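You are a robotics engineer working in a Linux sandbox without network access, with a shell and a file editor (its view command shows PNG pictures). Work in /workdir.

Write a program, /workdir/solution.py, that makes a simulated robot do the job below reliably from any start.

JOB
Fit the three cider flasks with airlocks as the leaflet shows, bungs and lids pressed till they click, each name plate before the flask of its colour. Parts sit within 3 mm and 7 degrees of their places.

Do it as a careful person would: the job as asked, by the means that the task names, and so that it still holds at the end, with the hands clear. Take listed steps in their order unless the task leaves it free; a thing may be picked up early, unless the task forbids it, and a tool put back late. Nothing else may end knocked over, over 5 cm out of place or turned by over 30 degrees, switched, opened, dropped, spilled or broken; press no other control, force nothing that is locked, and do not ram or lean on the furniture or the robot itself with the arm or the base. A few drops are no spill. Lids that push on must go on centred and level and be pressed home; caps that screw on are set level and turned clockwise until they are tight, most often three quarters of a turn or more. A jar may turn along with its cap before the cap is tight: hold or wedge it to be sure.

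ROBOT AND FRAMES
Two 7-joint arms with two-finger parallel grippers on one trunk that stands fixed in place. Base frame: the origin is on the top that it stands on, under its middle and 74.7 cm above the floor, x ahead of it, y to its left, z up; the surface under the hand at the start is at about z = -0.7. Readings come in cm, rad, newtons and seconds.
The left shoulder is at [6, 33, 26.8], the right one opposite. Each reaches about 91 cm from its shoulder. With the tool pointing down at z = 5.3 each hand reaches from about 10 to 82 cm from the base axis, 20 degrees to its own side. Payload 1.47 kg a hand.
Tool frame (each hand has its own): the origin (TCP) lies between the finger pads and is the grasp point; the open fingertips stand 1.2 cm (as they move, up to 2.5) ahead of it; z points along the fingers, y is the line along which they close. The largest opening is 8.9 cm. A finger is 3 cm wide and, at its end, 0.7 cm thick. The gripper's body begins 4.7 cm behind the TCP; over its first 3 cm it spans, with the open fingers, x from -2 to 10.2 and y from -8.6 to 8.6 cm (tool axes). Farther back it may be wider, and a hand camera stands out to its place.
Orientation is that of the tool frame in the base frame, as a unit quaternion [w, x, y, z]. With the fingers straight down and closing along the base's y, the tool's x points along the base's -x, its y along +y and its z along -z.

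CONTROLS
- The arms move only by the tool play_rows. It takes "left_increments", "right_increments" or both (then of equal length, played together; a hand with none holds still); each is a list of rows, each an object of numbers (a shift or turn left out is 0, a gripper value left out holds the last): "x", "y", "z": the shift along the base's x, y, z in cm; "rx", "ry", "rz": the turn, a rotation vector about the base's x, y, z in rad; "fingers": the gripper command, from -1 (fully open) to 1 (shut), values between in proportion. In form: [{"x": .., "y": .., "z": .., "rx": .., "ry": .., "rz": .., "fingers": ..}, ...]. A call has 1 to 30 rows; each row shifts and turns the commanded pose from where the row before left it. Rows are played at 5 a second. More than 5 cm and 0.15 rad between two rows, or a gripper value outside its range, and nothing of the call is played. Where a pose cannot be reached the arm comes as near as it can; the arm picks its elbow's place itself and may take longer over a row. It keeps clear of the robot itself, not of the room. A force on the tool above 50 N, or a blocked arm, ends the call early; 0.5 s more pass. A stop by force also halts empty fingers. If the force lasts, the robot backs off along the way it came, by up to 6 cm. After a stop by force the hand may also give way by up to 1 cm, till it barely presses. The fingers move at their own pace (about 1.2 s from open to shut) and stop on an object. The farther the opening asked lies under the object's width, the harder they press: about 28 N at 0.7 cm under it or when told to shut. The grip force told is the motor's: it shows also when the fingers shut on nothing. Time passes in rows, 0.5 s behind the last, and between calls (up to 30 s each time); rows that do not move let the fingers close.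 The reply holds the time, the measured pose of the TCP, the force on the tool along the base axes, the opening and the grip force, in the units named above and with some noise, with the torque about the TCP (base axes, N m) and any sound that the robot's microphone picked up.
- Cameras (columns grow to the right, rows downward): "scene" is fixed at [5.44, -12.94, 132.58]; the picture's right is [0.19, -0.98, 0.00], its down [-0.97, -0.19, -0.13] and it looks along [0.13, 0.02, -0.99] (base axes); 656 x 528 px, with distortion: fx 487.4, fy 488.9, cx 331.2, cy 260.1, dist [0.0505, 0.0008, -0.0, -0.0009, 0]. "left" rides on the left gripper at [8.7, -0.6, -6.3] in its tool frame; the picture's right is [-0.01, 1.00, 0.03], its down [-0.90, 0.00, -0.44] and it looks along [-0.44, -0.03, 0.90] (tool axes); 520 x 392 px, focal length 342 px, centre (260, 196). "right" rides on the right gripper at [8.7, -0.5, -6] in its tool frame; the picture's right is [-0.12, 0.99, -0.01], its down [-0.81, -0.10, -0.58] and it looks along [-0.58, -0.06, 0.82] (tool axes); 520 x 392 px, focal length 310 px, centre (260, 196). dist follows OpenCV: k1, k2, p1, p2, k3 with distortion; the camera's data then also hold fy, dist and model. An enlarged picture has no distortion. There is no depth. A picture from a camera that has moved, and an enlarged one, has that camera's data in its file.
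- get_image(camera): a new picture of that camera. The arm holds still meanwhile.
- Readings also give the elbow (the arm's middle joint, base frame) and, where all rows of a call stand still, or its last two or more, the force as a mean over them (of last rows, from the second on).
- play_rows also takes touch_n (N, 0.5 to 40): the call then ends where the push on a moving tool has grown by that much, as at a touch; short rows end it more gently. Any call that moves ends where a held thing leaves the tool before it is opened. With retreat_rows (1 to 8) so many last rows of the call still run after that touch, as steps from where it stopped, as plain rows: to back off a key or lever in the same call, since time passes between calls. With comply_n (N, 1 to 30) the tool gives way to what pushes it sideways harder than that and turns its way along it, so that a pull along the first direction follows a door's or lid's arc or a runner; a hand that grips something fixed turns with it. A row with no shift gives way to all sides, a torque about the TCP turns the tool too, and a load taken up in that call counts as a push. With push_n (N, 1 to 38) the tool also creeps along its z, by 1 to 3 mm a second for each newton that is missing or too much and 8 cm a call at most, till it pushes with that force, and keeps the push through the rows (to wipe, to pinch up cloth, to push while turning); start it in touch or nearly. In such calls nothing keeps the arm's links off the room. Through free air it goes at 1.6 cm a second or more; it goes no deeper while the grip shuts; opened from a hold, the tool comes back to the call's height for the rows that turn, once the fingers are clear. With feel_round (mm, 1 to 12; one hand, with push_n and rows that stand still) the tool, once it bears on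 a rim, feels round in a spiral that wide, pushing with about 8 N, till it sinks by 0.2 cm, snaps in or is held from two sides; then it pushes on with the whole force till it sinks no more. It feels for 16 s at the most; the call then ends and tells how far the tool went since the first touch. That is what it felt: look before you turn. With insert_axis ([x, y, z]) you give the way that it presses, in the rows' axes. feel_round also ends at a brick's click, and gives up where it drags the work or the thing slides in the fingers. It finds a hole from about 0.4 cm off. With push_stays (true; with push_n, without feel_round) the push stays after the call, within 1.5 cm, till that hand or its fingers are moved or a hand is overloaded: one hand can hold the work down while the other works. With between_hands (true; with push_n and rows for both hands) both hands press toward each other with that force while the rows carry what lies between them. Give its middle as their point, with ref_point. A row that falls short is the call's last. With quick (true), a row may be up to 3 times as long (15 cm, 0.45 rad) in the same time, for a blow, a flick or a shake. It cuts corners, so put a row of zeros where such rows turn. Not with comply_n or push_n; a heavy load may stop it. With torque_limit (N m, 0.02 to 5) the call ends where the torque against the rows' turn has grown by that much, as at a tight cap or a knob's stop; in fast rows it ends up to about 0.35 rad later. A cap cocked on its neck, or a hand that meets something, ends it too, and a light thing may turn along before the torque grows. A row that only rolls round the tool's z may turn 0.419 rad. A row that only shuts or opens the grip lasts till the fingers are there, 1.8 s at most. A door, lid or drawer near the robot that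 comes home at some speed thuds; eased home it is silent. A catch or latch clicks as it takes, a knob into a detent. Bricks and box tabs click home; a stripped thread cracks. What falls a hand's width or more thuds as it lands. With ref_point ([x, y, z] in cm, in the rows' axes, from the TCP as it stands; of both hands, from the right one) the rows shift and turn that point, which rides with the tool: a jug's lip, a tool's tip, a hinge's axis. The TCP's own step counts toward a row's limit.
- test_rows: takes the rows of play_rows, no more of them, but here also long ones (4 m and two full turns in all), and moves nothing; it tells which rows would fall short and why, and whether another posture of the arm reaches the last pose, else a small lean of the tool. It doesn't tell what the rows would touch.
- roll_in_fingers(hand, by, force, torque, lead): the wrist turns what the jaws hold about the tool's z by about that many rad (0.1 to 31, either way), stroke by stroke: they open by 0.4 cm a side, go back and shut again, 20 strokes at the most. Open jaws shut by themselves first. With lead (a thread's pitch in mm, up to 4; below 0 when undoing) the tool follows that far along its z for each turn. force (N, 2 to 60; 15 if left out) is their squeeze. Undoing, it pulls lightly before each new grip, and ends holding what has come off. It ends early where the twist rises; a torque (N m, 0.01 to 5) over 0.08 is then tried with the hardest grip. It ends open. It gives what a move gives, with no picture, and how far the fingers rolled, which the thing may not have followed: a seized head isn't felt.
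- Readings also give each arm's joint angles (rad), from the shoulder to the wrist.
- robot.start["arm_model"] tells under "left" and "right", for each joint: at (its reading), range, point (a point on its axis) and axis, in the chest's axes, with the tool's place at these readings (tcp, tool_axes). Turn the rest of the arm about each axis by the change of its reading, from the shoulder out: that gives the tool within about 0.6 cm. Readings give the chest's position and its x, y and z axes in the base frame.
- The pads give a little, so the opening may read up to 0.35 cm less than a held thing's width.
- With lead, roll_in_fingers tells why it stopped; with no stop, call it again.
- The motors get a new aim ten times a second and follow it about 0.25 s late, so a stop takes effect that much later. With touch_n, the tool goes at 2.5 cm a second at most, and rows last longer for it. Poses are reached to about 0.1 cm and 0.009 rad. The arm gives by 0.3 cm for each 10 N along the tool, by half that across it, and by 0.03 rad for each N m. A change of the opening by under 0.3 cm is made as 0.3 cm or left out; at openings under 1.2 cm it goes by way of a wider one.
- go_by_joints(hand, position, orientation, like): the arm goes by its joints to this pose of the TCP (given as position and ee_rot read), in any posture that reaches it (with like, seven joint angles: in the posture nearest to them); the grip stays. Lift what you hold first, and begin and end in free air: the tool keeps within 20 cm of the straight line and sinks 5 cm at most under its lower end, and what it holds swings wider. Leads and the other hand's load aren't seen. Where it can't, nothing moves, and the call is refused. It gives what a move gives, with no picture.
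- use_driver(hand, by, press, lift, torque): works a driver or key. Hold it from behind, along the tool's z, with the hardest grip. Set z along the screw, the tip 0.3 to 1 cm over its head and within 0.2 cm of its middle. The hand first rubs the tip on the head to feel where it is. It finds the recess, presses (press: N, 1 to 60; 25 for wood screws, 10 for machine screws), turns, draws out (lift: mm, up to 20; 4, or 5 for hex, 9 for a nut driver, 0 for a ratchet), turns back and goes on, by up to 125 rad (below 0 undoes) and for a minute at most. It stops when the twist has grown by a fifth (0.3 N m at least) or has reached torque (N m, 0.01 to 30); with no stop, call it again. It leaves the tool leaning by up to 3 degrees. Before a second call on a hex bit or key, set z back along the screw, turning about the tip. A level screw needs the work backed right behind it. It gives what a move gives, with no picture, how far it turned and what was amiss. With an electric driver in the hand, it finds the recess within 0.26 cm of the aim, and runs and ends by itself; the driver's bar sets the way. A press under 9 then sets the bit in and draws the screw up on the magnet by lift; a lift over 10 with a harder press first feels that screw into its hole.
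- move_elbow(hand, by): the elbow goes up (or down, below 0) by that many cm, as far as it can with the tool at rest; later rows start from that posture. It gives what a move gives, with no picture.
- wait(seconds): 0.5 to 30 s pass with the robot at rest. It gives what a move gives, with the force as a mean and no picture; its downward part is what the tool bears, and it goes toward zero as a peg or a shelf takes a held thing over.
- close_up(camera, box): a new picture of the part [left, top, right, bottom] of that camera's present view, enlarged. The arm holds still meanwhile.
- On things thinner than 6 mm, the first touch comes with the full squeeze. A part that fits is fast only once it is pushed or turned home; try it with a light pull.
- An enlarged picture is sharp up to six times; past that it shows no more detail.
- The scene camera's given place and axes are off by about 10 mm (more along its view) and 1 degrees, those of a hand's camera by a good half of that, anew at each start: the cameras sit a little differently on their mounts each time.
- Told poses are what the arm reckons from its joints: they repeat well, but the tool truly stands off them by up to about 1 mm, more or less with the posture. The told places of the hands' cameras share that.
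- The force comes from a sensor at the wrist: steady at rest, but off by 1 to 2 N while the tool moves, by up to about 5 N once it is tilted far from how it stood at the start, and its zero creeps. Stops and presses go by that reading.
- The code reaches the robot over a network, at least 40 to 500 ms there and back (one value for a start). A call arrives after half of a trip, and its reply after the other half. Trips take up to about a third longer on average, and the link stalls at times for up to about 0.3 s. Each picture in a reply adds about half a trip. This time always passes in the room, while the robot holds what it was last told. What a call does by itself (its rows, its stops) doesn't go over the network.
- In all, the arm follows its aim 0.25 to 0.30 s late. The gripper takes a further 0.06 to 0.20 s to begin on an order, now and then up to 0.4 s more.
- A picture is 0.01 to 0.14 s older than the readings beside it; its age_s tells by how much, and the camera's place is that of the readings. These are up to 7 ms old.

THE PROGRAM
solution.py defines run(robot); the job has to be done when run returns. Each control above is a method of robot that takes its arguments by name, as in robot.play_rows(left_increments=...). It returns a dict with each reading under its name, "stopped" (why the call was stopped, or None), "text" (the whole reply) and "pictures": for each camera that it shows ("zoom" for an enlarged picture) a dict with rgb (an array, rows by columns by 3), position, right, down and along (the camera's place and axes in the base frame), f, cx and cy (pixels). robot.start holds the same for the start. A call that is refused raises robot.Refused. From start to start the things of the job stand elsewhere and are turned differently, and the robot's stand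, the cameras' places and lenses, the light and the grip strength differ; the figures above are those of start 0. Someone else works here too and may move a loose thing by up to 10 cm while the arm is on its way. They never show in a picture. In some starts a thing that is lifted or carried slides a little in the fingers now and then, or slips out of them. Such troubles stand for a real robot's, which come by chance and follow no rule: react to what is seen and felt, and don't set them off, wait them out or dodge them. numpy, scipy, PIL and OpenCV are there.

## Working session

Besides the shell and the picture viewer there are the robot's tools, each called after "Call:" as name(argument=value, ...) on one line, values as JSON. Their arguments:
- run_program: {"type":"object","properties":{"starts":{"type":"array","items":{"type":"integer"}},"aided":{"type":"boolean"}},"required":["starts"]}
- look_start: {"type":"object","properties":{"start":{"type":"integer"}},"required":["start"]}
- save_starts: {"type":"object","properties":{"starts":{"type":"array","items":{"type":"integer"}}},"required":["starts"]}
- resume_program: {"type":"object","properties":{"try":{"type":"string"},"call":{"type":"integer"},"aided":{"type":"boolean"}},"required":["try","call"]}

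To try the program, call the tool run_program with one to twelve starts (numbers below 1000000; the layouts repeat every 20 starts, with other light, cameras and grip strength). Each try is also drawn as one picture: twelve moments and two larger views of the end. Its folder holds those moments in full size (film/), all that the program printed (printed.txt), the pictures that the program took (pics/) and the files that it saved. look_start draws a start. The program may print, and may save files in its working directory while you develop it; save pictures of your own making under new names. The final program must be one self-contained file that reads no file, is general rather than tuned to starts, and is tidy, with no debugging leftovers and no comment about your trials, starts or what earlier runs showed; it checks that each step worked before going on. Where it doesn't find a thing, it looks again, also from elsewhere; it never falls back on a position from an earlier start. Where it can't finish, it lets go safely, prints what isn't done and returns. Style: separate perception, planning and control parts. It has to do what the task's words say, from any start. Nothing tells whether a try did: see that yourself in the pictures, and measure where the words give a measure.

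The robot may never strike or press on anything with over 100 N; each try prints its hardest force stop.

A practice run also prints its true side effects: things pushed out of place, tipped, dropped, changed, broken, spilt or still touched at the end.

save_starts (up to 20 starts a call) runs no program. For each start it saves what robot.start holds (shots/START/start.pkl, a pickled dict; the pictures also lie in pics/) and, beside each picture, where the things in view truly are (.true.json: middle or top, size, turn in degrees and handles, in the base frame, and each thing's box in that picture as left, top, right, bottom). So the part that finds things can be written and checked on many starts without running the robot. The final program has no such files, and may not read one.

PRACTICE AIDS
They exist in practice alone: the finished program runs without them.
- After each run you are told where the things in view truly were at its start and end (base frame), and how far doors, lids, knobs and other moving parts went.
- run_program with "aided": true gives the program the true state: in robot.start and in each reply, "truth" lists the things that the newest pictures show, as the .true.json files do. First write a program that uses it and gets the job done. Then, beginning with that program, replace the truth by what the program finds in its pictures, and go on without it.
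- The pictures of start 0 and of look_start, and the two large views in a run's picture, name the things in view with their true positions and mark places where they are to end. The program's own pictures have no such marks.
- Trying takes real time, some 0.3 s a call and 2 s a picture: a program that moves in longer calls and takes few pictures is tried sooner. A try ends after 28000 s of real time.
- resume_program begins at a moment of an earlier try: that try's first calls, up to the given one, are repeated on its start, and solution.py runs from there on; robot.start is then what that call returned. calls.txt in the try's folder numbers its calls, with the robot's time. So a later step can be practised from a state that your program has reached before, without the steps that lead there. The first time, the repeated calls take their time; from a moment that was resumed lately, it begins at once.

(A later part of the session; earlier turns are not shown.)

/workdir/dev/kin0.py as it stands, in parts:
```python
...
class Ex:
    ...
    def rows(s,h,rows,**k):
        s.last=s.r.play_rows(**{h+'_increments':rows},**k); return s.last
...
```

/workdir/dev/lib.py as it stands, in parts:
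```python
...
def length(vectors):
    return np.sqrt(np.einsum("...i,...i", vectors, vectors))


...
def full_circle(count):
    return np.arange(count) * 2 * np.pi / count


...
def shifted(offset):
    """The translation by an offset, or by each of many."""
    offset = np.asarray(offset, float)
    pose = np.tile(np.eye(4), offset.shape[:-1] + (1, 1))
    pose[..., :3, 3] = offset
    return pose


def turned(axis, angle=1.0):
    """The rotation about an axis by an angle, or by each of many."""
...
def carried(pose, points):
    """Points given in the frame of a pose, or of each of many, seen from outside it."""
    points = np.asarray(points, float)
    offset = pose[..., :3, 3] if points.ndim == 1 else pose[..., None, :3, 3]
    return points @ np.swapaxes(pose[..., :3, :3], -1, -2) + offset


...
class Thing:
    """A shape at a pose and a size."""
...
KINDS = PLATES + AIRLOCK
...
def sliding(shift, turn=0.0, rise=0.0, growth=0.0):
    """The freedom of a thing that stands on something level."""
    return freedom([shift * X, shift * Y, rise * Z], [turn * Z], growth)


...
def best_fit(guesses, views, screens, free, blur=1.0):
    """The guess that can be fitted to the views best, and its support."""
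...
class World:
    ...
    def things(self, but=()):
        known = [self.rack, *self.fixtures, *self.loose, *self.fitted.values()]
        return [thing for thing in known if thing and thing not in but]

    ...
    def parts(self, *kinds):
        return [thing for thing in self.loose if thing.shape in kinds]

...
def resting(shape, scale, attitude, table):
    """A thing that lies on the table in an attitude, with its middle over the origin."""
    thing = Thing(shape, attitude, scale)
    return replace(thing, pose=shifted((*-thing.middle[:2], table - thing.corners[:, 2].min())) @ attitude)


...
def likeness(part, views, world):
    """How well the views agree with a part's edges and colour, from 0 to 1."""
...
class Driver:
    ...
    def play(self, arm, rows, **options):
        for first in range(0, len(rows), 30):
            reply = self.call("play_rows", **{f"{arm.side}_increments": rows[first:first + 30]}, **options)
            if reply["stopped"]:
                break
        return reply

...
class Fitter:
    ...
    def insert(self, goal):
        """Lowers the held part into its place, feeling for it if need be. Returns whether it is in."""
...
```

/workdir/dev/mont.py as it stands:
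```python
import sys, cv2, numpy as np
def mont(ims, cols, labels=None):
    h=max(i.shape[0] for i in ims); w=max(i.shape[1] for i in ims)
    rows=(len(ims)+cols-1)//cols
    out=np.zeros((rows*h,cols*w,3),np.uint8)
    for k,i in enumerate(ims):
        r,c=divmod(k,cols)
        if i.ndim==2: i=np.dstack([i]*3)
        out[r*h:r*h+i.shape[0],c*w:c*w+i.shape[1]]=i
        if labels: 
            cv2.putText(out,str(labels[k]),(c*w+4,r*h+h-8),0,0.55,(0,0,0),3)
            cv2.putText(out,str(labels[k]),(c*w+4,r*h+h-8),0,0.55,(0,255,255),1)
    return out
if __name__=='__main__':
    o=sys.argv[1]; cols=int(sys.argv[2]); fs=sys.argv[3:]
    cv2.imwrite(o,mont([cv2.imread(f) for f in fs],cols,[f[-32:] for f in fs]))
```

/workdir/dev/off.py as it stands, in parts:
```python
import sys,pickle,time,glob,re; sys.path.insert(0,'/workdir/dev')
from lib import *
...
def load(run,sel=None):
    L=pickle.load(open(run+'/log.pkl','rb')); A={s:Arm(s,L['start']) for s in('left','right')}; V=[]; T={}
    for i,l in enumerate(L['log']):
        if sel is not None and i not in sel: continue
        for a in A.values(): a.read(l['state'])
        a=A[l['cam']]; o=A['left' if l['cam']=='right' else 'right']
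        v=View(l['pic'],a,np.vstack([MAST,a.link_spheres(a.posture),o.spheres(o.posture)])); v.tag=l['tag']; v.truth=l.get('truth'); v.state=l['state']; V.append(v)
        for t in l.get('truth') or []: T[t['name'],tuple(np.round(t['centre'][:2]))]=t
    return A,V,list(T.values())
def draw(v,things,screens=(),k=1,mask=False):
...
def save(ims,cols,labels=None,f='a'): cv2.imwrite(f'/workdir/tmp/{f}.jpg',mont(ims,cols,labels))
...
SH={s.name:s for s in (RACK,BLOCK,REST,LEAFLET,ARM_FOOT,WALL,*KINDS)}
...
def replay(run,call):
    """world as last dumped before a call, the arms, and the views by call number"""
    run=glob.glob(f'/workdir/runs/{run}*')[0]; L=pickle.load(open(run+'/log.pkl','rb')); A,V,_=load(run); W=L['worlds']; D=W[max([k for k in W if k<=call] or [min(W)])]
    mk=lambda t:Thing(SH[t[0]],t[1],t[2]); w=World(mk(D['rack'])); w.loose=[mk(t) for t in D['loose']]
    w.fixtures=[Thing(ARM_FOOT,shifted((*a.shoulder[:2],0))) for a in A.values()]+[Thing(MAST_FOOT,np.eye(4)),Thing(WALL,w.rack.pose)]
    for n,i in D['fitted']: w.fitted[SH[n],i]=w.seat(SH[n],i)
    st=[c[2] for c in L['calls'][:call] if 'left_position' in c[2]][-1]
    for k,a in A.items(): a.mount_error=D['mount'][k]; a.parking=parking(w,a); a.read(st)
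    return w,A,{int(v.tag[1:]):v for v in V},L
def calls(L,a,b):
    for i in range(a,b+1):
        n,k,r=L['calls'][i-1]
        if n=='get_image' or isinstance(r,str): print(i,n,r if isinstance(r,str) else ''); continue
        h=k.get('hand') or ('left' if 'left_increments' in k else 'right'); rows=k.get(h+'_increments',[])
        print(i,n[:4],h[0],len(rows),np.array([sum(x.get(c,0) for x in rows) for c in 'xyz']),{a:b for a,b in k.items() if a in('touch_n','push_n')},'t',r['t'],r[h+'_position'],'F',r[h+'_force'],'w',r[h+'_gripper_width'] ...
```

```bash
cd /workdir && grep -v -E "set_fingers|joints off|rack_offset" runs/018_start100/printed.txt | cut -c1-200 | sed -n 14,260p
```

```text
  26   65 look_at [ 50.79 -58.63   2.28] [('right', array([ 66.49, -66.33,  44.38]))] 
  26   65 take_stock views 11 missing [] doubt {} 
  26   65 next_transfer ======== right yellow name plate@[ 50.77 -58.49   2.28]/0 w5.1 tilt 0->0 seat True q[-0.52  0.41  0.    2.06 -0.    0.68 -1.12] q[-0.23 -0.46  0.75  2.98  0.58  0.58  2.93] 
  30   73 follow_up yellow name plate@[ 50.83 -58.52   2.28]/0 err[ 0.03 -0.02 -0.12]/0 share 0.65 like 0.44 losses [] 
  41   94 find_held moved [-0.09  0.03 -0.09] 0.1deg err[ 0.17 -0.01 -0.06]/1 
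  43   98 sink 4.0 -> 0.07 side [0.03 0.09] clicks 0 
  43   98 insert True clicks 0 
  48  106 sink 4.0 -> 0.15 side [0.01 0.  ] clicks 0 
  49  107 sink 8 -> 0.17 side [0.09 0.  ] clicks 0 
  49  107 press_home 0.17 clicks 0 
  53  113 next_transfer ======== right red name plate@[ 46.   -51.67   2.28]/0 w5.1 tilt 0->0 seat True q[-0.44  0.21 -0.    2.35 -0.    0.58  2.09] q[ 0.81 -0.17 -0.    2.83 -0.    0.48 -2.52] 
  57  119 follow_up red name plate@[ 46.05 -51.7    2.28]/0 err[ 0.05 -0.   -0.12]/0 share 0.65 like 0.49 losses [] 
  68  141 find_held moved [-0.03  0.01 -0.03] 0.1deg err[ 0.14  0.01 -0.11]/0 
  70  145 sink 4.0 -> 0.04 side [0.01 0.03] clicks 0 
  70  145 insert True clicks 0 
  75  152 sink 4.0 -> 0.16 side [ 0.03 -0.04] clicks 0 
  76  153 sink 8 -> 0.16 side [ 0.02 -0.03] clicks 0 
  76  153 press_home 0.16 clicks 0 
  80  158 next_transfer ======== right green name plate@[ 55.77 -65.67   2.28]/0 w5.1 tilt 0->0 seat True q[-0.58  0.63  0.    1.69 -0.    0.82 -1.19] q[-0.16 -0.33 -0.    2.97 -0.    0.49  2.8 ] 
  85  168 follow_up green name plate@[ 55.62 -65.29   2.28]/0 err[ 0.02  0.01 -0.12]/0 share 0.65 like 0.52 losses [] 
  96  189 find_held moved [0.   0.02 0.  ] 0.1deg err[ 0.07 -0.02 -0.16]/1 
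  98  193 sink 4.0 -> -0.05 side [0.01 0.03] clicks 0 
  98  193 insert True clicks 0 
 103  200 sink 4.0 -> 0.13 side [0.08 0.05] clicks 0 
 104  202 sink 8 -> 0.13 side [0.11 0.03] clicks 0 
 104  202 press_home 0.13 clicks 0 
 108  207 next_transfer ======== left bung@[44.59 22.99  0.84]/0 w4.3 tilt 0->0 seat True q[ 0.25  0.15 -0.    2.51  0.    0.48  0.25] q[ 1.02  0.66 -0.    1.17  0.    1.31  0.15] 
 114  220 follow_up bung@[44.6  23.04  0.84]/0 err[ 0.    0.04 -0.06]/0 share 1.00 like 0.56 losses [] 
 125  239 find_held moved [0.05 0.04 0.05] 0.2deg err[ 0.   -0.08 -0.11]/0 
 127  243 sink 4.0 -> 0.41 side [-0.02 -0.  ] clicks 0 
 128  244 sink 8.0 -> 0.09 side [ 0.01 -0.04] clicks 0 
 128  244 insert True clicks 0 
  # heard 129 snap
 129  247 sink 28.0 -> -0.17 side [ 0.   -0.04] clicks 1 
 133  252 next_transfer ======== left bung@[50.45 15.37  0.84]/0 w4.3 tilt 0->0 seat True q[ 0.38  0.35 -0.    2.21  0.    0.58  0.12] q[ 0.93  0.2  -0.    1.85  0.    1.09  0.06] 
 138  260 follow_up bung@[50.51 15.28  0.84]/0 err[ 0.11 -0.02 -0.06]/0 share 1.00 like 0.55 losses [] 
Setback: the fingers have not closed on the bung.
 149  279 next_transfer ======== left bung@[50.51 15.28  0.84]/0 w4.3 tilt 0->0 seat True q[ 0.38  0.35 -0.    2.21  0.    0.58  0.12] q[ 0.93  0.2  -0.    1.85  0.    1.09  0.06] 
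 153  284 follow_up bung@[50.51 15.28  0.84]/0 err[ 2.11 -5.02 -0.46]/65 share 1.00 like 0.01 losses [[50.51 15.28  1.23]] 
Setback: the bung is not where it was seen.
 156  288 look_at [50.51 15.28  1.23] [('left', array([66.82, 23.11, 43.99]))] 
 156  288 take_stock views 1 missing [('bung', 1)] doubt {bung@[48.77 20.17  0.84]/0:0.35} 
 158  290 look_at [48.77 20.17  0.84] [('left', array([42.14, 37.32, 43.54]))] 
 158  290 take_stock views 2 missing [('bung', 1)] doubt {bung@[48.64 20.1   0.84]/0:0.30} 
 161  296 look_at [ 14.92 -93.87   0.23] [('right', array([  12.16, -102.38,   44.97]))] 
 161  296 take_stock views 3 missing [('bung', 1)] doubt {bung@[48.64 20.1   0.84]/0:0.30} 
 163  299 look_at [ 93.64 -79.62   0.23] [('right', array([ 85.17, -53.41,  50.28]))] 
 163  299 take_stock views 4 missing [('bung', 1)] doubt {bung@[48.64 20.1   0.84]/0:0.30} 
 166  304 look_at [  8.51 -58.44   0.23] [('right', array([ -8.7 , -67.02,  41.61]))] 
 166  304 take_stock views 5 missing [('bung', 1)] doubt {bung@[48.64 20.1   0.84]/0:0.30} 
 169  309 look_at [ 85.09 -32.39   0.23] [('right', array([ 82.16, -40.82,  44.89]))] 
 169  309 take_stock views 6 missing [('bung', 1)] doubt {bung@[48.64 20.1   0.84]/0:0.30} 
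 175  321 look_at [ -0.04 -11.21   0.23] [('left', array([ -9.3 , -10.62,  45.75]))] 
 175  321 take_stock views 7 missing [('bung', 1)] doubt {bung@[48.64 20.1   0.84]/0:0.30} 
 183  338 look_at [-4.67 14.37  0.23] [('right', array([-17.24,   8.5 ,  43.72]))] 
 183  338 take_stock views 8 missing [('bung', 1)] doubt {bung@[48.64 20.1   0.84]/0:0.30} 
 189  350 look_at [ 66.09 -84.61   0.23] [('right', array([ 68.84, -75.81,  44.96]))] 
 189  350 take_stock views 9 missing [('bung', 1)] doubt {bung@[48.64 20.1   0.84]/0:0.30} 
 191  355 look_at [ 37.13 -59.36   0.23] [('right', array([ 25.21, -63.06,  44.09]))] 
 191  355 take_stock views 10 missing [('bung', 1)] doubt {bung@[48.64 20.1   0.84]/0:0.30} 
 193  360 look_at [72.59 -8.23  0.23] [('right', array([ 79.84, -13.53,  44.97]))] 
 193  360 take_stock views 11 missing [('bung', 1)] doubt {bung@[48.63 20.07  0.84]/0:0.31} 
 197  367 look_at [68.17 49.91  0.23] [('left', array([61.98, 71.09, 40.96]))] 
 197  367 take_stock views 12 missing [('bung', 1)] doubt {bung@[48.63 20.07  0.84]/0:0.31} 
 199  371 look_at [62.96 22.55  0.23] [('left', array([56.17, 23.36, 46.17]))] 
 199  371 take_stock views 13 missing [('bung', 1)] doubt {bung@[48.64 20.16  0.84]/0:0.32} 
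 201  374 look_at [13.38 -6.75  0.23] [('left', array([19.58, -4.95, 46.32]))] 
 201  374 take_stock views 14 missing [('bung', 1)] doubt {bung@[48.64 20.16  0.84]/0:0.32} 
 205  383 look_at [ 57.19 -35.41   0.23] [('right', array([ 57.14, -29.02,  45.36]))] 
 205  383 take_stock views 15 missing [('bung', 1)] doubt {bung@[48.64 20.16  0.84]/0:0.32} 
 208  389 look_at [54.75 45.45  0.23] [('left', array([55.86, 40.16, 46.37]))] 
 208  389 next_transfer ======== left bung@[48.64 20.16  0.84]/0 w4.3 tilt 0->0 seat True q[ 0.29  0.27 -0.    2.34  0.    0.54 -0.23] q[ 0.93  0.2  -0.    1.85  0.    1.09 -0.2 ] 
 212  395 follow_up bung@[48.78 19.8   0.84]/0 err[ 0.38 -0.5  -0.46]/65 share 1.00 like 0.30 losses [] 
 223  413 find_held moved [-0.12  0.03 -0.12] 0.1deg err[-0.12 -0.5  -0.31]/65 
 225  417 sink 4.0 -> 1.26 side [-0.02 -0.01] clicks 1 
 226  419 sink 8.0 -> 1.19 side [-0.05 -0.1 ] clicks 1 
  # stop 227 stopped in row 10 (left hand): it sank and bears again, or is held from two sides; the commanded pose is now the measured one
 227  434 insert False clicks 1 
 229  435 find_held moved [-0.12 -0.06 -0.03] 31.6deg err[-0.11 -0.36 -0.4 ]/60 
 231  437 find_held moved [ 0. -0.  0.] 0.1deg err[-0.13 -0.5  -0.21]/36 
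 233  440 sink 4.0 -> 1.13 side [ 0.06 -0.15] clicks 1 
 234  442 sink 8.0 -> 1.14 side [ 0.05 -0.15] clicks 1 
  # stop 235 stopped in row 10 (left hand): it sank and bears again, or is held from two sides; the commanded pose is now the measured one
 235  450 insert False clicks 1 
 237  451 find_held moved [0. 0. 0.] 0.1deg err[-0.06 -0.49 -0.25]/36 
 239  455 sink 4.0 -> 1.13 side [ 0.03 -0.09] clicks 1 
 240  456 sink 8.0 -> 1.13 side [ 0.04 -0.09] clicks 1 
  # stop 241 stopped in row 10 (left hand): it sank and bears again, or is held from two sides; the commanded pose is now the measured one
 241  466 insert False clicks 1 
Setback: the bung does not go into its place.
 248  480 find_held moved [0.   0.01 0.  ] 0.1deg err[ 0.1  -0.42 -0.49]/58 
 250  482 find_held moved [-0.  0. -0.] 0.1deg err[ 0.19 -0.46 -0.29]/34 
 252  484 sink 4.0 -> 0.64 side [ 0.07 -0.  ] clicks 1 
 253  486 sink 4.0 -> 0.59 side [0.07 0.02] clicks 1 
 254  487 sink 4.0 -> 0.53 side [ 0.03 -0.02] clicks 1 
 258  493 next_transfer ======== left bung@[48.78 19.8   0.84]/0 w4.3 tilt 0->0 seat True q[ 0.3   0.27 -0.    2.33  0.    0.54 -0.22] q[ 0.93  0.2  -0.    1.85  0.    1.09 -0.2 ] 
 262  498 follow_up bung@[48.39 21.09  0.84]/0 err[ 0.09 -0.01 -0.06]/0 share 1.00 like 0.57 losses [] 
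Setback: the bung is not where it was seen.
 263  501 next_transfer ======== left bung@[48.39 21.09  0.84]/0 w4.3 tilt 0->0 seat True q[ 0.27  0.25 -0.    2.36  0.    0.53 -0.25] q[ 0.93  0.2  -0.    1.85  0.    1.09 -0.2 ] 
 267  505 follow_up bung@[48.33 21.11  0.84]/0 err[ 0.03  0.01 -0.06]/0 share 1.00 like 0.57 losses [] 
 278  523 find_held moved [ 0.04 -0.03  0.04] 0.2deg err[ 0.06 -0.02 -0.16]/0 
 280  527 sink 4.0 -> 0.72 side [-0.   -0.01] clicks 1 
 281  529 sink 8.0 -> 0.08 side [ 0.02 -0.03] clicks 1 
 281  529 insert True clicks 1 
  # heard 282 snap
 282  532 sink 28.0 -> -0.12 side [0.   0.06] clicks 2 
 286  536 next_transfer ======== right bung@[ 65.43 -35.43   0.84]/0 w4.3 tilt 0->0 seat True q[-0.04  0.66  0.    1.69 -0.    0.79 -0.04] q[-0.07 -0.34 -0.    2.44 -0.    1.04  0.02] 
 293  550 follow_up bung@[ 65.43 -35.44   0.84]/0 err[ 0.03  0.06 -0.06]/0 share 1.00 like 0.48 losses [] 
 304  568 find_held moved [-0.02  0.02 -0.03] 0.1deg err[ 0.03  0.04 -0.14]/0 
 306  572 sink 4.0 -> 0.17 side [-0.06  0.02] clicks 2 
 306  572 insert True clicks 2 
 307  574 sink 28.0 -> -0.19 side [ 0.08 -0.04] clicks 2 
 312  581 sink 4.0 -> 0.30 side [ 0.08 -0.02] clicks 2 
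  # heard 313 snap
 313  584 sink 40 -> 0.16 side [0.03 0.03] clicks 3 
 313  584 press_home 0.16 clicks 3 
 317  588 next_transfer ======== right cup@[20.15 29.05  3.4 ]/0 w4.4 tilt 30->30 seat True q[ 0.84  1.02  0.59  1.17 -0.    1.24  1.22] q[ 0.08 -0.15 -0.04  2.18  0.4   1.46  0.79] (3s)
 321  597 follow_up cup@[20.04 29.11  3.4 ]/0 err[-0.16  0.11 -0.1 ]/0 share 1.00 like 0.42 losses [] 
 332  615 find_held moved [0.06 0.03 0.05] 0.3deg err[-0.05  0.22 -0.14]/1 
 334  619 sink 4.0 -> 2.01 side [-0.02  0.05] clicks 3 
 335  622 sink 8.0 -> -0.04 side [-0.08  0.01] clicks 3 
 335  622 insert True clicks 3 
 340  630 sink 4.0 -> -0.29 side [ 0.03 -0.02] clicks 3 
 341  632 sink 25 -> -0.33 side [ 0.11 -0.08] clicks 3 
 341  632 press_home -0.33 clicks 3 
 345  636 next_transfer ======== right cup@[11.83 18.84  3.4 ]/0 w4.4 tilt 0->0 seat True q[ 1.46  0.4  -0.    2.03 -0.    0.71  2.24] q[ 0.65 -0.26  0.    2.28 -0.    1.12  2.3 ] 
 349  643 follow_up cup@[12.17 18.94  3.4 ]/0 err[-0.03  0.04 -0.1 ]/0 share 1.00 like 0.56 losses [] 
 360  662 find_held moved [-0.02  0.02 -0.02] 0.1deg err[ 0.03  0.07 -0.09]/0 
 362  667 sink 4.0 -> -0.00 side [-0.03  0.01] clicks 3 
 362  667 insert True clicks 3 
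 367  675 sink 4.0 -> -0.26 side [-0.    0.03] clicks 3 
 368  677 sink 25 -> -0.24 side [0.02 0.05] clicks 3 
 368  677 press_home -0.24 clicks 3 
 372  681 next_transfer ======== right cup@[40.56 13.96  3.4 ]/0 w4.4 tilt 0->0 seat True q[ 0.94  0.58 -0.    1.74 -0.    0.82  2.25] q[-0.07 -0.37  0.    2.38 -0.    1.13  2.11] 
 376  687 follow_up cup@[40.58 14.04  3.4 ]/0 err[-0.02  0.14 -0.1 ]/0 share 1.00 like 0.63 losses [] 
 387  704 find_held moved [ 0.39  0.02 -0.01] 0.0deg err[-0.   -0.05  0.03]/0 
 389  705 find_held moved [-0. -0. -0.] 0.0deg err[ 0.   -0.02  0.06]/1 
 391  710 sink 4.0 -> 1.41 side [0.01 0.02] clicks 3 
 392  712 sink 8.0 -> 0.12 side [0.01 0.  ] clicks 3 
 392  712 insert True clicks 3 
 397  720 sink 4.0 -> -0.25 side [0.01 0.  ] clicks 3 
 398  722 sink 25 -> -0.22 side [0.08 0.  ] clicks 3 
 398  722 press_home -0.22 clicks 3 
 402  726 next_transfer ======== right bell@[20.1   3.91  1.14]/0 w2.6 tilt 0->0 seat True q[ 1.21  0.1  -0.    2.52 -0.    0.53  1.99] q[ 0.31 -0.42  0.    2.29 -0.    1.27  1.96] 
 406  732 follow_up bell@[20.12  3.92  1.14]/0 err[ 0.12  0.02 -0.16]/0 share 1.00 like 0.50 losses [] 
 417  749 find_held moved [0.   0.03 0.  ] 0.2deg err[ 0.08 -0.02 -0.18]/0 
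 420  754 insert True clicks 3 
 424  758 find_seated [ 0.15 -0.   -0.  ] err[ 0.06  0.01 -0.17]/0 
 425  759 next_transfer ======== right bell@[51.87 -4.02  1.14]/0 w2.6 tilt 0->0 seat True q[ 0.56  0.5  -0.    1.94 -0.    0.71  1.87] q[ 0.65 -0.28  0.    2.19 -0.    1.23  1.78] 
 429  766 follow_up bell@[51.94 -4.02  1.14]/0 err[ 0.14 -0.02 -0.16]/0 share 1.00 like 0.46 losses [] 
 440  782 find_held moved [0. 0. 0.] 0.2deg err[ 0.09 -0.01 -0.14]/1 
 443  788 insert True clicks 3 
 447  791 find_seated [ 0.06 -0.03 -0.  ] err[ 0.1  -0.1  -0.17]/0 
 448  792 next_transfer ======== right bell@[ 47.49 -73.9    1.14]/0 w2.6 tilt 0->0 seat True q[-0.78  0.59 -0.    1.75 -0.    0.8   1.84] q[-0.07 -0.39  0.    2.27 -0.    1.26  1.85] 
 452  799 follow_up bell@[ 47.44 -73.99   1.14]/0 err[-0.06 -0.09 -0.16]/0 share 1.00 like 0.47 losses [] 
 463  816 find_held moved [0.01 0.03 0.01] 0.2deg err[ 0.04 -0.02 -0.21]/0 
 466  822 insert True clicks 3 
 470  826 find_seated [ 0.07  0.   -0.  ] err[-0.04 -0.   -0.17]/0 
 471  827 next_transfer ======== right lid@[39.55  5.92  0.49]/0 w4.6 tilt 0->0 seat True q[ 0.18  0.58  0.71  2.04 -0.57  0.72  2.04] q[ 0.31 -0.42  0.    2.31 -0.    1.25  1.7 ] 
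 475  835 follow_up lid@[39.55  5.89  0.49]/0 err[ 0.05 -0.01 -0.11]/0 share 1.00 like 0.55 losses [] 
  # stop 482 stopped in row 8 (right hand): the held thing left the tool; the commanded pose is now the measured one
  # heard 482 thud
Setback: the lid has left the fingers.
 488  860 look_at [39.73  5.76  1.23] [('left', array([54.03, 13.96, 44.7 ]))] 
 488  860 take_stock views 1 missing [] doubt {} 
 488  860 next_transfer ======== right lid@[37.12  5.41  0.49]/0 w4.6 tilt 15->15 seat True q[ 0.58  0.54  0.28  1.91 -0.    0.94  0.57] q[ 0.48 -0.19 -0.18  2.06 -0.    1.53  0.13] 
 495  878 follow_up lid@[36.76  5.65  0.49]/0 err[-0.64  0.05 -0.11]/180 share 1.00 like 0.25 losses [] 
 506  895 find_held moved [-0.01  0.05 -0.01] 0.3deg err[-0.61 -0.14 -0.22]/180 
 508  898 sink 4.0 -> 1.61 side [ 0.1  -0.02] clicks 3 
 509  899 sink 8.0 -> 1.59 side [ 0.08 -0.02] clicks 3 
 510  916 insert False clicks 3 
 512  917 find_held moved [-0.48 -0.07  0.05] 0.2deg err[-1.07 -0.1  -0.12]/173 
 514  919 find_held moved [ 0.01 -0.07  0.01] 0.1deg err[-1.04 -0.06 -0.14]/174 
 516  922 sink 4.0 -> 1.58 side [0.04 0.03] clicks 3 
 517  923 sink 8.0 -> 1.58 side [0.08 0.02] clicks 3 
 518  940 insert False clicks 3 
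 520  941 find_held moved [ 0.63  0.09 -0.62] 0.2deg err[-0.29  0.03  0.18]/171 
 522  942 find_held moved [-0.   -0.01 -0.  ] 0.1deg err[-0.31  0.04  0.18]/171 
 524  945 sink 4.0 -> 2.00 side [0.01 0.03] clicks 3 
 525  946 sink 8.0 -> 1.94 side [0.07 0.05] clicks 3 
  # stop 526 stopped in row 10 (right hand): it sank and bears again, or is held from two sides; the commanded pose is now the measured one
 526  961 insert True clicks 3 
 527  964 sink 28.0 -> -1.14 side [0.22 0.07] clicks 3 
 532  972 sink 4.0 -> -0.15 side [ 0.05 -0.02] clicks 3 
 533  976 sink 40 -> -1.58 side [0.4  0.11] clicks 3 
 533  976 press_home -1.58 clicks 3 
Setback: the lid is not where it was left.
 539  981 look_at [ 39.81 -22.29   1.23] [('right', array([ 61.65, -22.29,  41.3 ]))] 
 539  981 take_stock views 1 missing [('lid', 1)] doubt {} 
 541  985 look_at [ 93.64 -79.62   0.23] [('right', array([ 66.3 , -79.42,  50.37]))] 
 541  985 take_stock views 2 missing [('lid', 1)] doubt {lid@[ 88.04 -65.79   1.8 ]/90:0.21, lid@[ 78.09 -67.93   1.8 ]/90:0.21, lid@[ 89.19 -51.62   1.8 ]/90:0.20} (2s)
 543  989 look_at [ 14.92 -93.87   0.23] [('right', array([  11.99, -102.31,   45.04]))] 
 543  989 take_stock views 3 missing [('lid', 1)] doubt {lid@[ 31.2  -81.14   1.8 ]/90:0.24, lid@[ 88.04 -65.79   1.8 ]/90:0.21, lid@[ 78.09 -67.93   1.8 ]/90:0.21, lid@[ 89.19 -51.62   1.8 ]/90:0.20}
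 545  994 look_at [ 31.2  -81.14   1.8 ] [('right', array([ 38.51, -79.34,  46.81]))] 
 545  994 take_stock views 4 missing [('lid', 1)] doubt {lid@[ 88.04 -65.79   1.8 ]/90:0.21, lid@[ 89.19 -51.62   1.8 ]/90:0.20} (2s)
 547  999 look_at [ 88.04 -65.79   1.8 ] [('right', array([ 78.96, -65.76,  46.45]))] 
 547  999 take_stock views 5 missing [('lid', 1)] doubt {} (2s)
 551 1008 look_at [36.68 44.21  0.23] [('left', array([48.49, 45.56, 45.14]))] 
 551 1008 take_stock views 6 missing [('lid', 1)] doubt {} (2s)
 555 1018 look_at [ 82.6  -18.61   0.23] [('right', array([79.83, -9.98, 44.86]))] 
 555 1018 take_stock views 7 missing [('lid', 1)] doubt {} (3s)
 558 1026 look_at [ 11.02 -49.86   0.23] [('right', array([ -0.09, -66.67,  41.16]))] 
 558 1026 take_stock views 8 missing [('lid', 1)] doubt {} (3s)
 561 1035 look_at [-3.6   8.47  0.23] [('right', array([ 1.84, 18.36, 44.41]))] 
 561 1035 take_stock views 9 missing [('lid', 1)] doubt {} (3s)
 566 1049 look_at [54.54 12.89  0.23] [('left', array([46.91, 25.85, 44.21]))] 
 566 1049 take_stock views 10 missing [('lid', 1)] doubt {} (4s)
 568 1055 look_at [68.17 49.91  0.23] [('left', array([61.09, 44.08, 45.8 ]))] 
 568 1055 take_stock views 11 missing [('lid', 1)] doubt {} (4s)
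 571 1064 look_at [  1.74 -21.05   0.23] [('left', array([-3.6 , -7.56, 44.4 ]))] 
 571 1064 take_stock views 12 missing [('lid', 1)] doubt {} (4s)
 576 1078 look_at [ 64.16 -40.24   0.23] [('right', array([ 60.18, -51.45,  44.32]))] 
 576 1078 take_stock views 13 missing [('lid', 1)] doubt {} (4s)
 579 1088 look_at [24.33 33.85  0.23] [('left', array([35.24, 39.23, 45.06]))] 
 579 1088 take_stock views 14 missing [('lid', 1)] doubt {} (4s)
 582 1097 look_at [61.53 30.42  0.23] [('left', array([58.5 , 48.76, 42.8 ]))] 
 582 1097 take_stock views 15 missing [('lid', 1)] doubt {} (4s)
 584 1105 look_at [65.81  6.8   0.23] [('left', array([70.29, -0.84, 45.77]))] 
 584 1105 next_transfer ======== right lid@[ 61.29 -28.22   0.49]/0 w4.6 tilt 0->0 seat True q[ 0.09  0.56  0.    1.89 -0.    0.7   0.09] q[ 0.31 -0.42 -0.    2.31 -0.    1.25  0.13] 
  # heard 585 thud, thud
 591 1117 follow_up lid@[ 61.29 -28.17   0.49]/0 err[ 0.09  0.03 -0.11]/0 share 1.00 like 0.48 losses [] 
 602 1134 find_held moved [0.12 0.01 0.13] 0.1deg err[-0.03  0.01 -0.25]/0 
 604 1135 find_held moved [ 0. -0.  0.] 0.1deg err[ 0.   -0.03 -0.29]/0 
 606 1139 sink 4.0 -> 0.06 side [0.03 0.01] clicks 3 
 606 1139 insert True clicks 3 
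  # heard 607 snap
 607 1141 sink 28.0 -> -0.07 side [0.03 0.02] clicks 4 
 611 1146 next_transfer ======== right lid@[ 63.29 -53.63   0.49]/0 w4.6 tilt 15->15 seat True q[-0.25  0.59 -0.1   1.92 -0.    0.38  0.21] q[ 0.68 -0.49 -0.03  2.43 -0.    0.94 -0.06] 
 615 1152 follow_up lid@[ 63.38 -53.67   0.49]/0 err[ 0.08  0.03 -0.11]/0 share 1.00 like 0.52 losses [] 
 626 1171 find_held moved [-0.02  0.06  0.47] 0.1deg err[ 0.    0.04 -0.24]/1 
 628 1172 find_held moved [ 0.01 -0.01  0.01] 0.2deg err[ 0.04  0.05 -0.17]/1 
 630 1176 sink 4.0 -> 0.07 side [0.01 0.02] clicks 4 
 630 1176 insert True clicks 4 
  # heard 631 snap
 631 1178 sink 28.0 -> -0.11 side [ 0.03 -0.08] clicks 5 
 638 1187 look_at [ 14.92 -93.87   0.23] [('right', array([  25.36, -101.93,   43.9 ]))] 
 638 1187 take_stock views 1 missing [] doubt {} 
 638 1187 next_transfer ======== right lid@[ 19.37 -85.94   0.49]/0 w4.6 tilt 0->0 seat True q[-1.32  0.53  0.    1.93 -0.    0.68 -0.01] q[-0.07 -0.39 -0.    2.28 -0.    1.25  0.02] 
 642 1193 follow_up lid@[ 19.37 -85.79   0.49]/0 err[-0.03  0.51 -0.11]/180 share 1.00 like 0.34 losses [] 
 653 1210 find_held moved [ 0.03 -0.2   0.03] 0.1deg err[-0.57  0.29 -0.25]/179 
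 655 1213 sink 4.0 -> 1.59 side [ 0.01 -0.03] clicks 5 
 656 1214 sink 8.0 -> 1.58 side [ 0.07 -0.07] clicks 5 
 657 1232 insert False clicks 5 
 659 1233 find_held moved [-0.01 -0.04 -0.01] 0.1deg err[-0.5   0.29 -0.23]/179 
 661 1234 find_held moved [-0.01  0.02 -0.01] 0.3deg err[-0.53  0.35 -0.23]/179 
 663 1237 sink 4.0 -> 1.52 side [ 0.14 -0.01] clicks 5 
 664 1238 sink 8.0 -> 1.52 side [ 0.15 -0.05] clicks 5 
```

View /workdir/runs/018_start100/film.png

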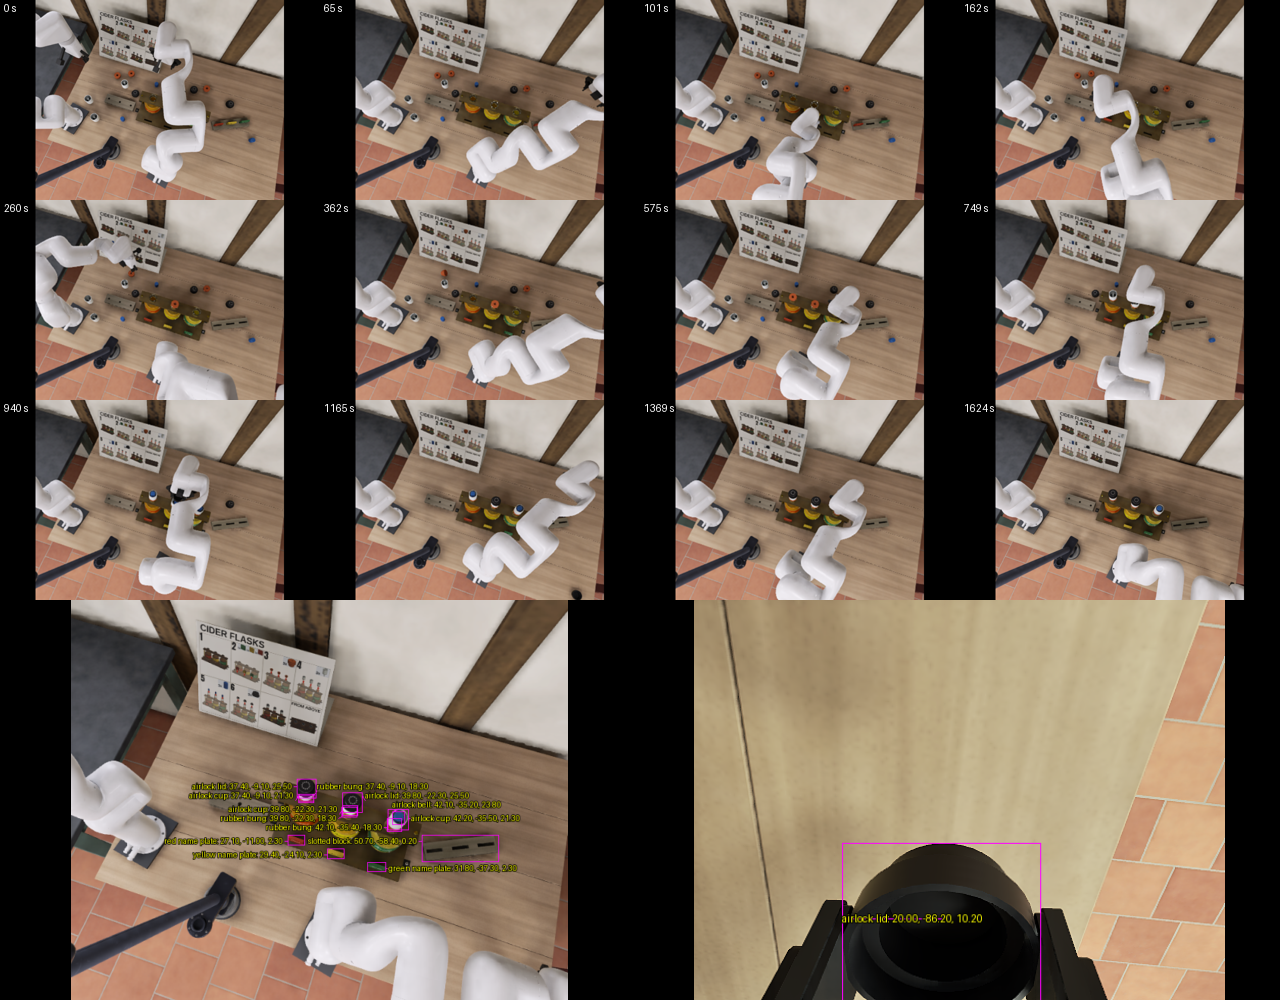

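```bash
cd /workdir
tail -3 runs/018_start100/printed.txt | cut -c1-200; grep "# calls" runs/018_start100/printed.txt; cat > tmp/t2.py <<'EOF'
import sys; sys.path.insert(0,'/workdir/dev')
from off import *
w,A,V,L=replay('018',138)
calls(L,138,150)
calls(L,478,483)
calls(L,496,500)
calls(L,644,647)
ims=[draw(V[c],[]) for c in (138,153,212,475,495,642)]
save(ims,3)
EOF
python tmp/t2.py
```

```text
    def h(*a): raise KeyboardInterrupt('watchdog')
               ^^^^^^^^^^^^^^^^^^^^^^^^^^^^^^^^^^^
KeyboardInterrupt: watchdog
  # calls 821 pics 122 sim 1621 robot wall 2291 own 109
138 get_image 
139 play l 1 [ 0.09 -0.01  0.14] {} t 261.4 [50.56, 15.26, 13.17] F [0.2, 0.1, 0.1] w 5.61 0.0  
140 play l 18 [-0.05  0.02 -8.82] {'touch_n': 4.0} t 266.0 [50.66, 15.31, 4.67] F [-0.1, 0.2, 0.1] w 5.61 0.0 stopped in row 18 (left hand): the force on the tool changed by as much as was asked; the  
141 play l 1 [-0.15 -0.03 -0.32] {'touch_n': 4.0} t 267.3 [50.51, 15.25, 4.67] F [-0.3, -0.1, 1.5] w 5.61 0.0 stopped in row 1 (left hand): the force on the tool changed by as much as was asked; the c 
142 play l 1 [-0.    0.03 -0.32] {'touch_n': 4.0} t 268.2 [50.64, 15.33, 4.55] F [0.3, -0.7, 3.5] w 5.64 0.4  
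143 play l 3 [-0.13 -0.05 -1.  ] {'touch_n': 4.0} t 269.4 [50.47, 15.31, 3.29] F [0.1, -0.1, 0.2] w 5.64 0.0  
144 play l 1 [ 0.04 -0.03  0.26] {'touch_n': 4.0} t 270.3 [50.44, 15.28, 3.52] F [-0.8, 0.1, -0.4] w 5.61 0.0  
145 play l 2 [0 0 0] {} t 272.0 [50.45, 15.26, 3.53] F [-0.5, -0.1, -0.3] w 2.81 0.1  
146 play l 2 [0 0 0] {} t 273.7 [50.46, 15.26, 3.53] F [-0.3, 0.1, -0.2] w 5.61 0.1  
147 play l 1 [0.18 0.07 1.02] {} t 274.6 [50.61, 15.39, 4.57] F [-0.1, 0.0, -0.6] w 5.61 0.1  
148 play l 3 [-0.05 -0.13  8.6 ] {} t 276.7 [50.59, 15.24, 13.12] F [-0.1, -0.1, -0.2] w 5.61 0.0  
149 play l 8 [-0.19 -0.01 22.41] {} t 279.0 [50.36, 15.16, 35.5] F [-0.2, 0.3, -0.9] w 5.61 0.1  
150 play l 2 [0 0 0] {} t 280.2 [50.37, 15.16, 35.5] F [-0.6, 0.3, -0.5] w 5.61 0.0  
478 play r 2 [ 0.03 -0.02 -0.79] {'touch_n': 4.0} t 842.6 [39.46, 5.95, 3.15] F [0.2, -0.5, 0.3] w 5.91 0.1  
479 play r 2 [0 0 0] {} t 844.2 [39.46, 5.94, 3.15] F [0.4, -0.6, 0.5] w 4.79 28.2  
480 play r 1 [ 0.06 -0.03  0.68] {} t 845.1 [39.56, 5.88, 3.87] F [0.6, -0.7, 0.5] w 4.79 27.9  
481 play r 3 [-0.08  0.09  8.7 ] {} t 846.4 [39.44, 5.95, 12.49] F [0.5, -0.3, 0.4] w 4.79 27.1  
482 play r 8 [ 0.14 -0.14 22.52] {} t 848.6 [39.64, 5.84, 34.29] F [0.4, -0.5, 0.5] w 3.04 0.0 stopped in row 8 (right hand): the held thing left the tool; the commanded pose is now the thud
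483 play r 1 [-0.06 -0.03  0.72] {} t 849.5 [39.58, 5.81, 35.02] F [-0.1, -0.1, 0.4] w 3.04 0.0  
496 play r 1 [-0.32  0.1   0.06] {} t 878.6 [39.03, 6.35, 12.61] F [0.2, -0.3, 0.4] w 5.91 0.0  
497 play r 18 [-2.14 -0.67 -8.45] {'touch_n': 4.0} t 882.9 [36.86, 5.55, 4.16] F [0.1, -0.2, 0.8] w 5.91 0.1  
498 play r 2 [ 0.03  0.13 -0.8 ] {'touch_n': 4.0} t 884.0 [36.91, 5.72, 3.33] F [0.2, 0.1, 0.5] w 5.91 0.1  
499 play r 2 [0 0 0] {} t 885.4 [36.92, 5.72, 3.37] F [0.1, -0.3, 1.2] w 5.28 27.8  
500 play r 1 [-0.06 -0.17  0.79] {} t 886.3 [36.8, 5.52, 4.13] F [0.0, -0.4, 0.4] w 5.28 28.4  
644 play r 18 [-0.03  0.03 -8.69] {'touch_n': 4.0} t 1198.5 [19.35, -85.8, 3.84] F [0.3, -0.3, 0.4] w 5.87 0.0  
645 play r 2 [ 0.02  0.01 -0.8 ] {'touch_n': 4.0} t 1199.5 [19.37, -85.84, 3.08] F [-0.1, 0.1, 0.4] w 5.87 0.1  
646 play r 2 [0 0 0] {} t 1201.0 [19.36, -85.82, 3.09] F [-0.4, 0.3, 0.2] w 5.21 28.0  
647 play r 1 [-0.01  0.02  0.75] {} t 1201.8 [19.35, -85.79, 3.83] F [0.0, -0.3, 0.1] w 5.21 27.6  
```

View /workdir/tmp/a.jpg

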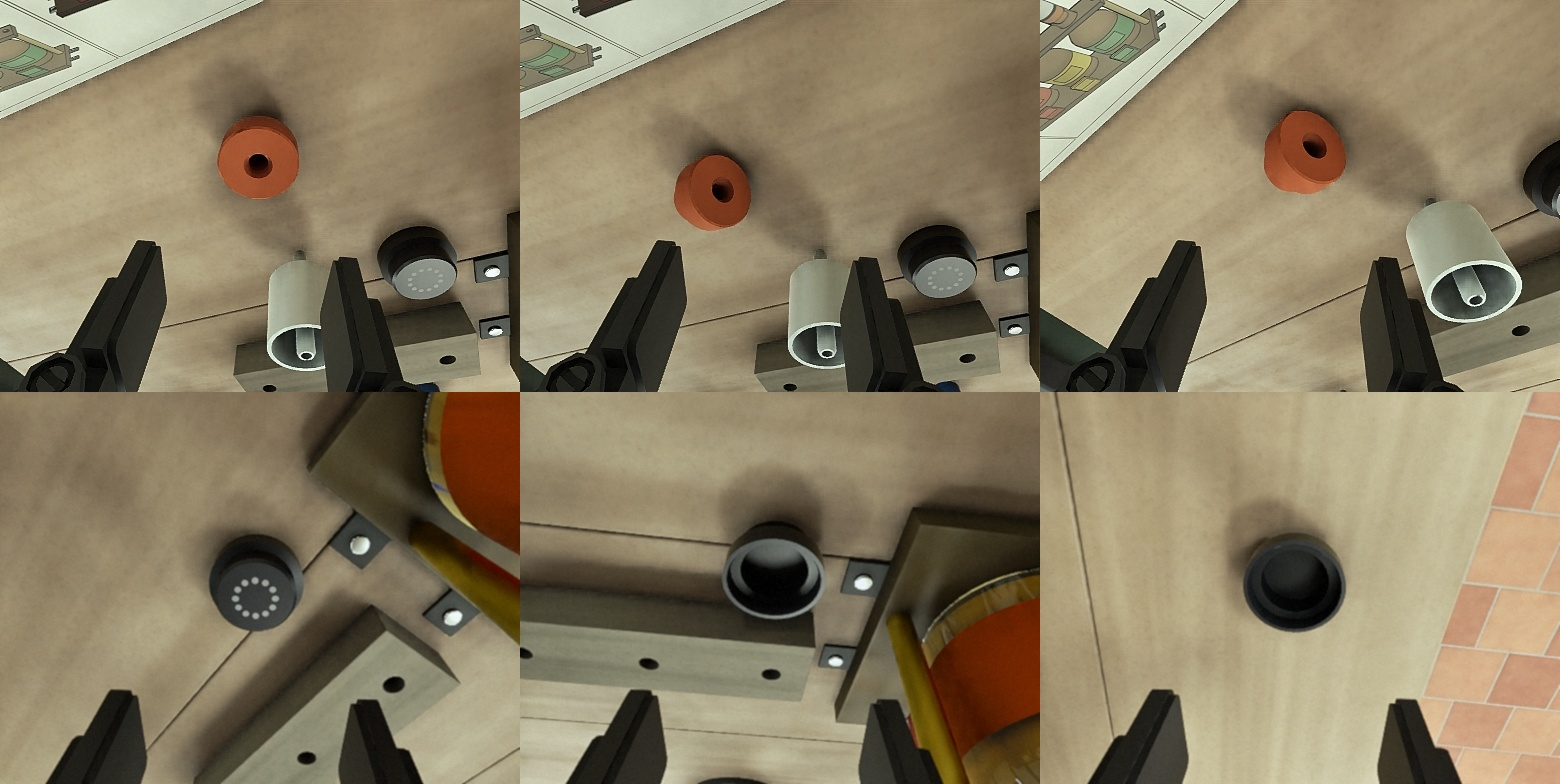

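```bash
cd /workdir && cat > tmp/t2.py <<'EOF'
import sys; sys.path.insert(0,'/workdir/dev')
from off import *
for run in ('016','018'):
    L=pickle.load(open(glob.glob(f'runs/{run}*')[0]+'/log.pkl','rb')); n=s=0
    for i,(nm,k,r) in enumerate(L['calls']):
        if nm=='play_rows' and k.get('touch_n'):
            h='left' if 'left_increments' in k else 'right'; rows=k[h+'_increments']; st=np.hypot(np.hypot(rows[0]['x'],rows[0]['y']),rows[0]['z'])
            if st>0.3:
                n+=1
                if r['stopped']: s+=1; print(run,i+1,len(rows),r['stopped'][:30],r[h+'_position'])
    print(run,n,s)
for c in (114,138,212,262,293,321,406,429,452,475,495,591,615,642):
    w,A,V,L=replay('018',c) if c==114 else (None,A,V,L)
    D=L['worlds'][max(k for k in L['worlds'] if k<=c)]
    if w: W=w
    W.loose=[Thing(SH[t[0]],t[1],t[2]) for t in D['loose']]; v=V[c]
    aim=carried(v.tool,(0,0,12)); p=min(W.parts(*KINDS),key=lambda p:length(p.middle-aim)); out=[]; t0=time.time()
    for tl in (0,65,90,110,180):
        g=[resting(p.shape,p.scale,turned(Z,a)@turned(X,np.radians(tl)),W.table) for a in full_circle(10 if tl%180 else 1)]
        g=[replace(x,pose=shifted(p.middle*(1,1,0))@x.pose) for x in g]
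        q,_=best_fit(g,[v],W.things(),sliding(.9,.2 if tl%180 else 0)); out.append(f'{tl}:{likeness(q,[v],W):.2f}')
    t=min([t for t in v.truth if t['name'].endswith(p.shape.name)],key=lambda t:length(t['centre']-p.middle))
    print(c,p.shape.name,t['tilt'],out,round(time.time()-t0,1))
EOF
python tmp/t2.py
```

```text
016 15 0
018 140 18 stopped in row 18 (left hand): [50.66, 15.31, 4.67]
018 141 1 stopped in row 1 (left hand):  [50.51, 15.25, 4.67]
018 53 2
114 bung 0 ['0:0.56', '65:0.30', '90:0.25', '110:0.29', '180:0.23'] 0.5
138 bung 0 ['0:0.55', '65:0.29', '90:0.25', '110:0.26', '180:0.21'] 0.5
212 bung 65 ['0:0.30', '65:0.54', '90:0.24', '110:0.27', '180:0.20'] 0.5
262 bung 0 ['0:0.57', '65:0.33', '90:0.27', '110:0.27', '180:0.15'] 0.5
293 bung 0 ['0:0.48', '65:0.26', '90:0.22', '110:0.25', '180:0.23'] 0.5
321 cup 0 ['0:0.42', '65:0.14', '90:0.11', '110:0.14', '180:0.19'] 0.5
406 bell 0 ['0:0.50', '65:0.25', '90:0.27', '110:0.29', '180:0.55'] 0.5
429 bell 0 ['0:0.46', '65:0.25', '90:0.23', '110:0.28', '180:0.50'] 0.4
452 bell 0 ['0:0.47', '65:0.18', '90:0.21', '110:0.25', '180:0.49'] 0.3
475 lid 0 ['0:0.55', '65:0.23', '90:0.23', '110:0.29', '180:0.22'] 0.6
495 lid 180 ['0:0.24', '65:0.25', '90:0.28', '110:0.26', '180:0.33'] 0.5
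591 lid 0 ['0:0.48', '65:0.21', '90:0.22', '110:0.29', '180:0.30'] 0.5
615 lid 0 ['0:0.51', '65:0.20', '90:0.16', '110:0.29', '180:0.34'] 0.4
642 lid 180 ['0:0.32', '65:0.26', '90:0.30', '110:0.33', '180:0.43'] 0.4
```

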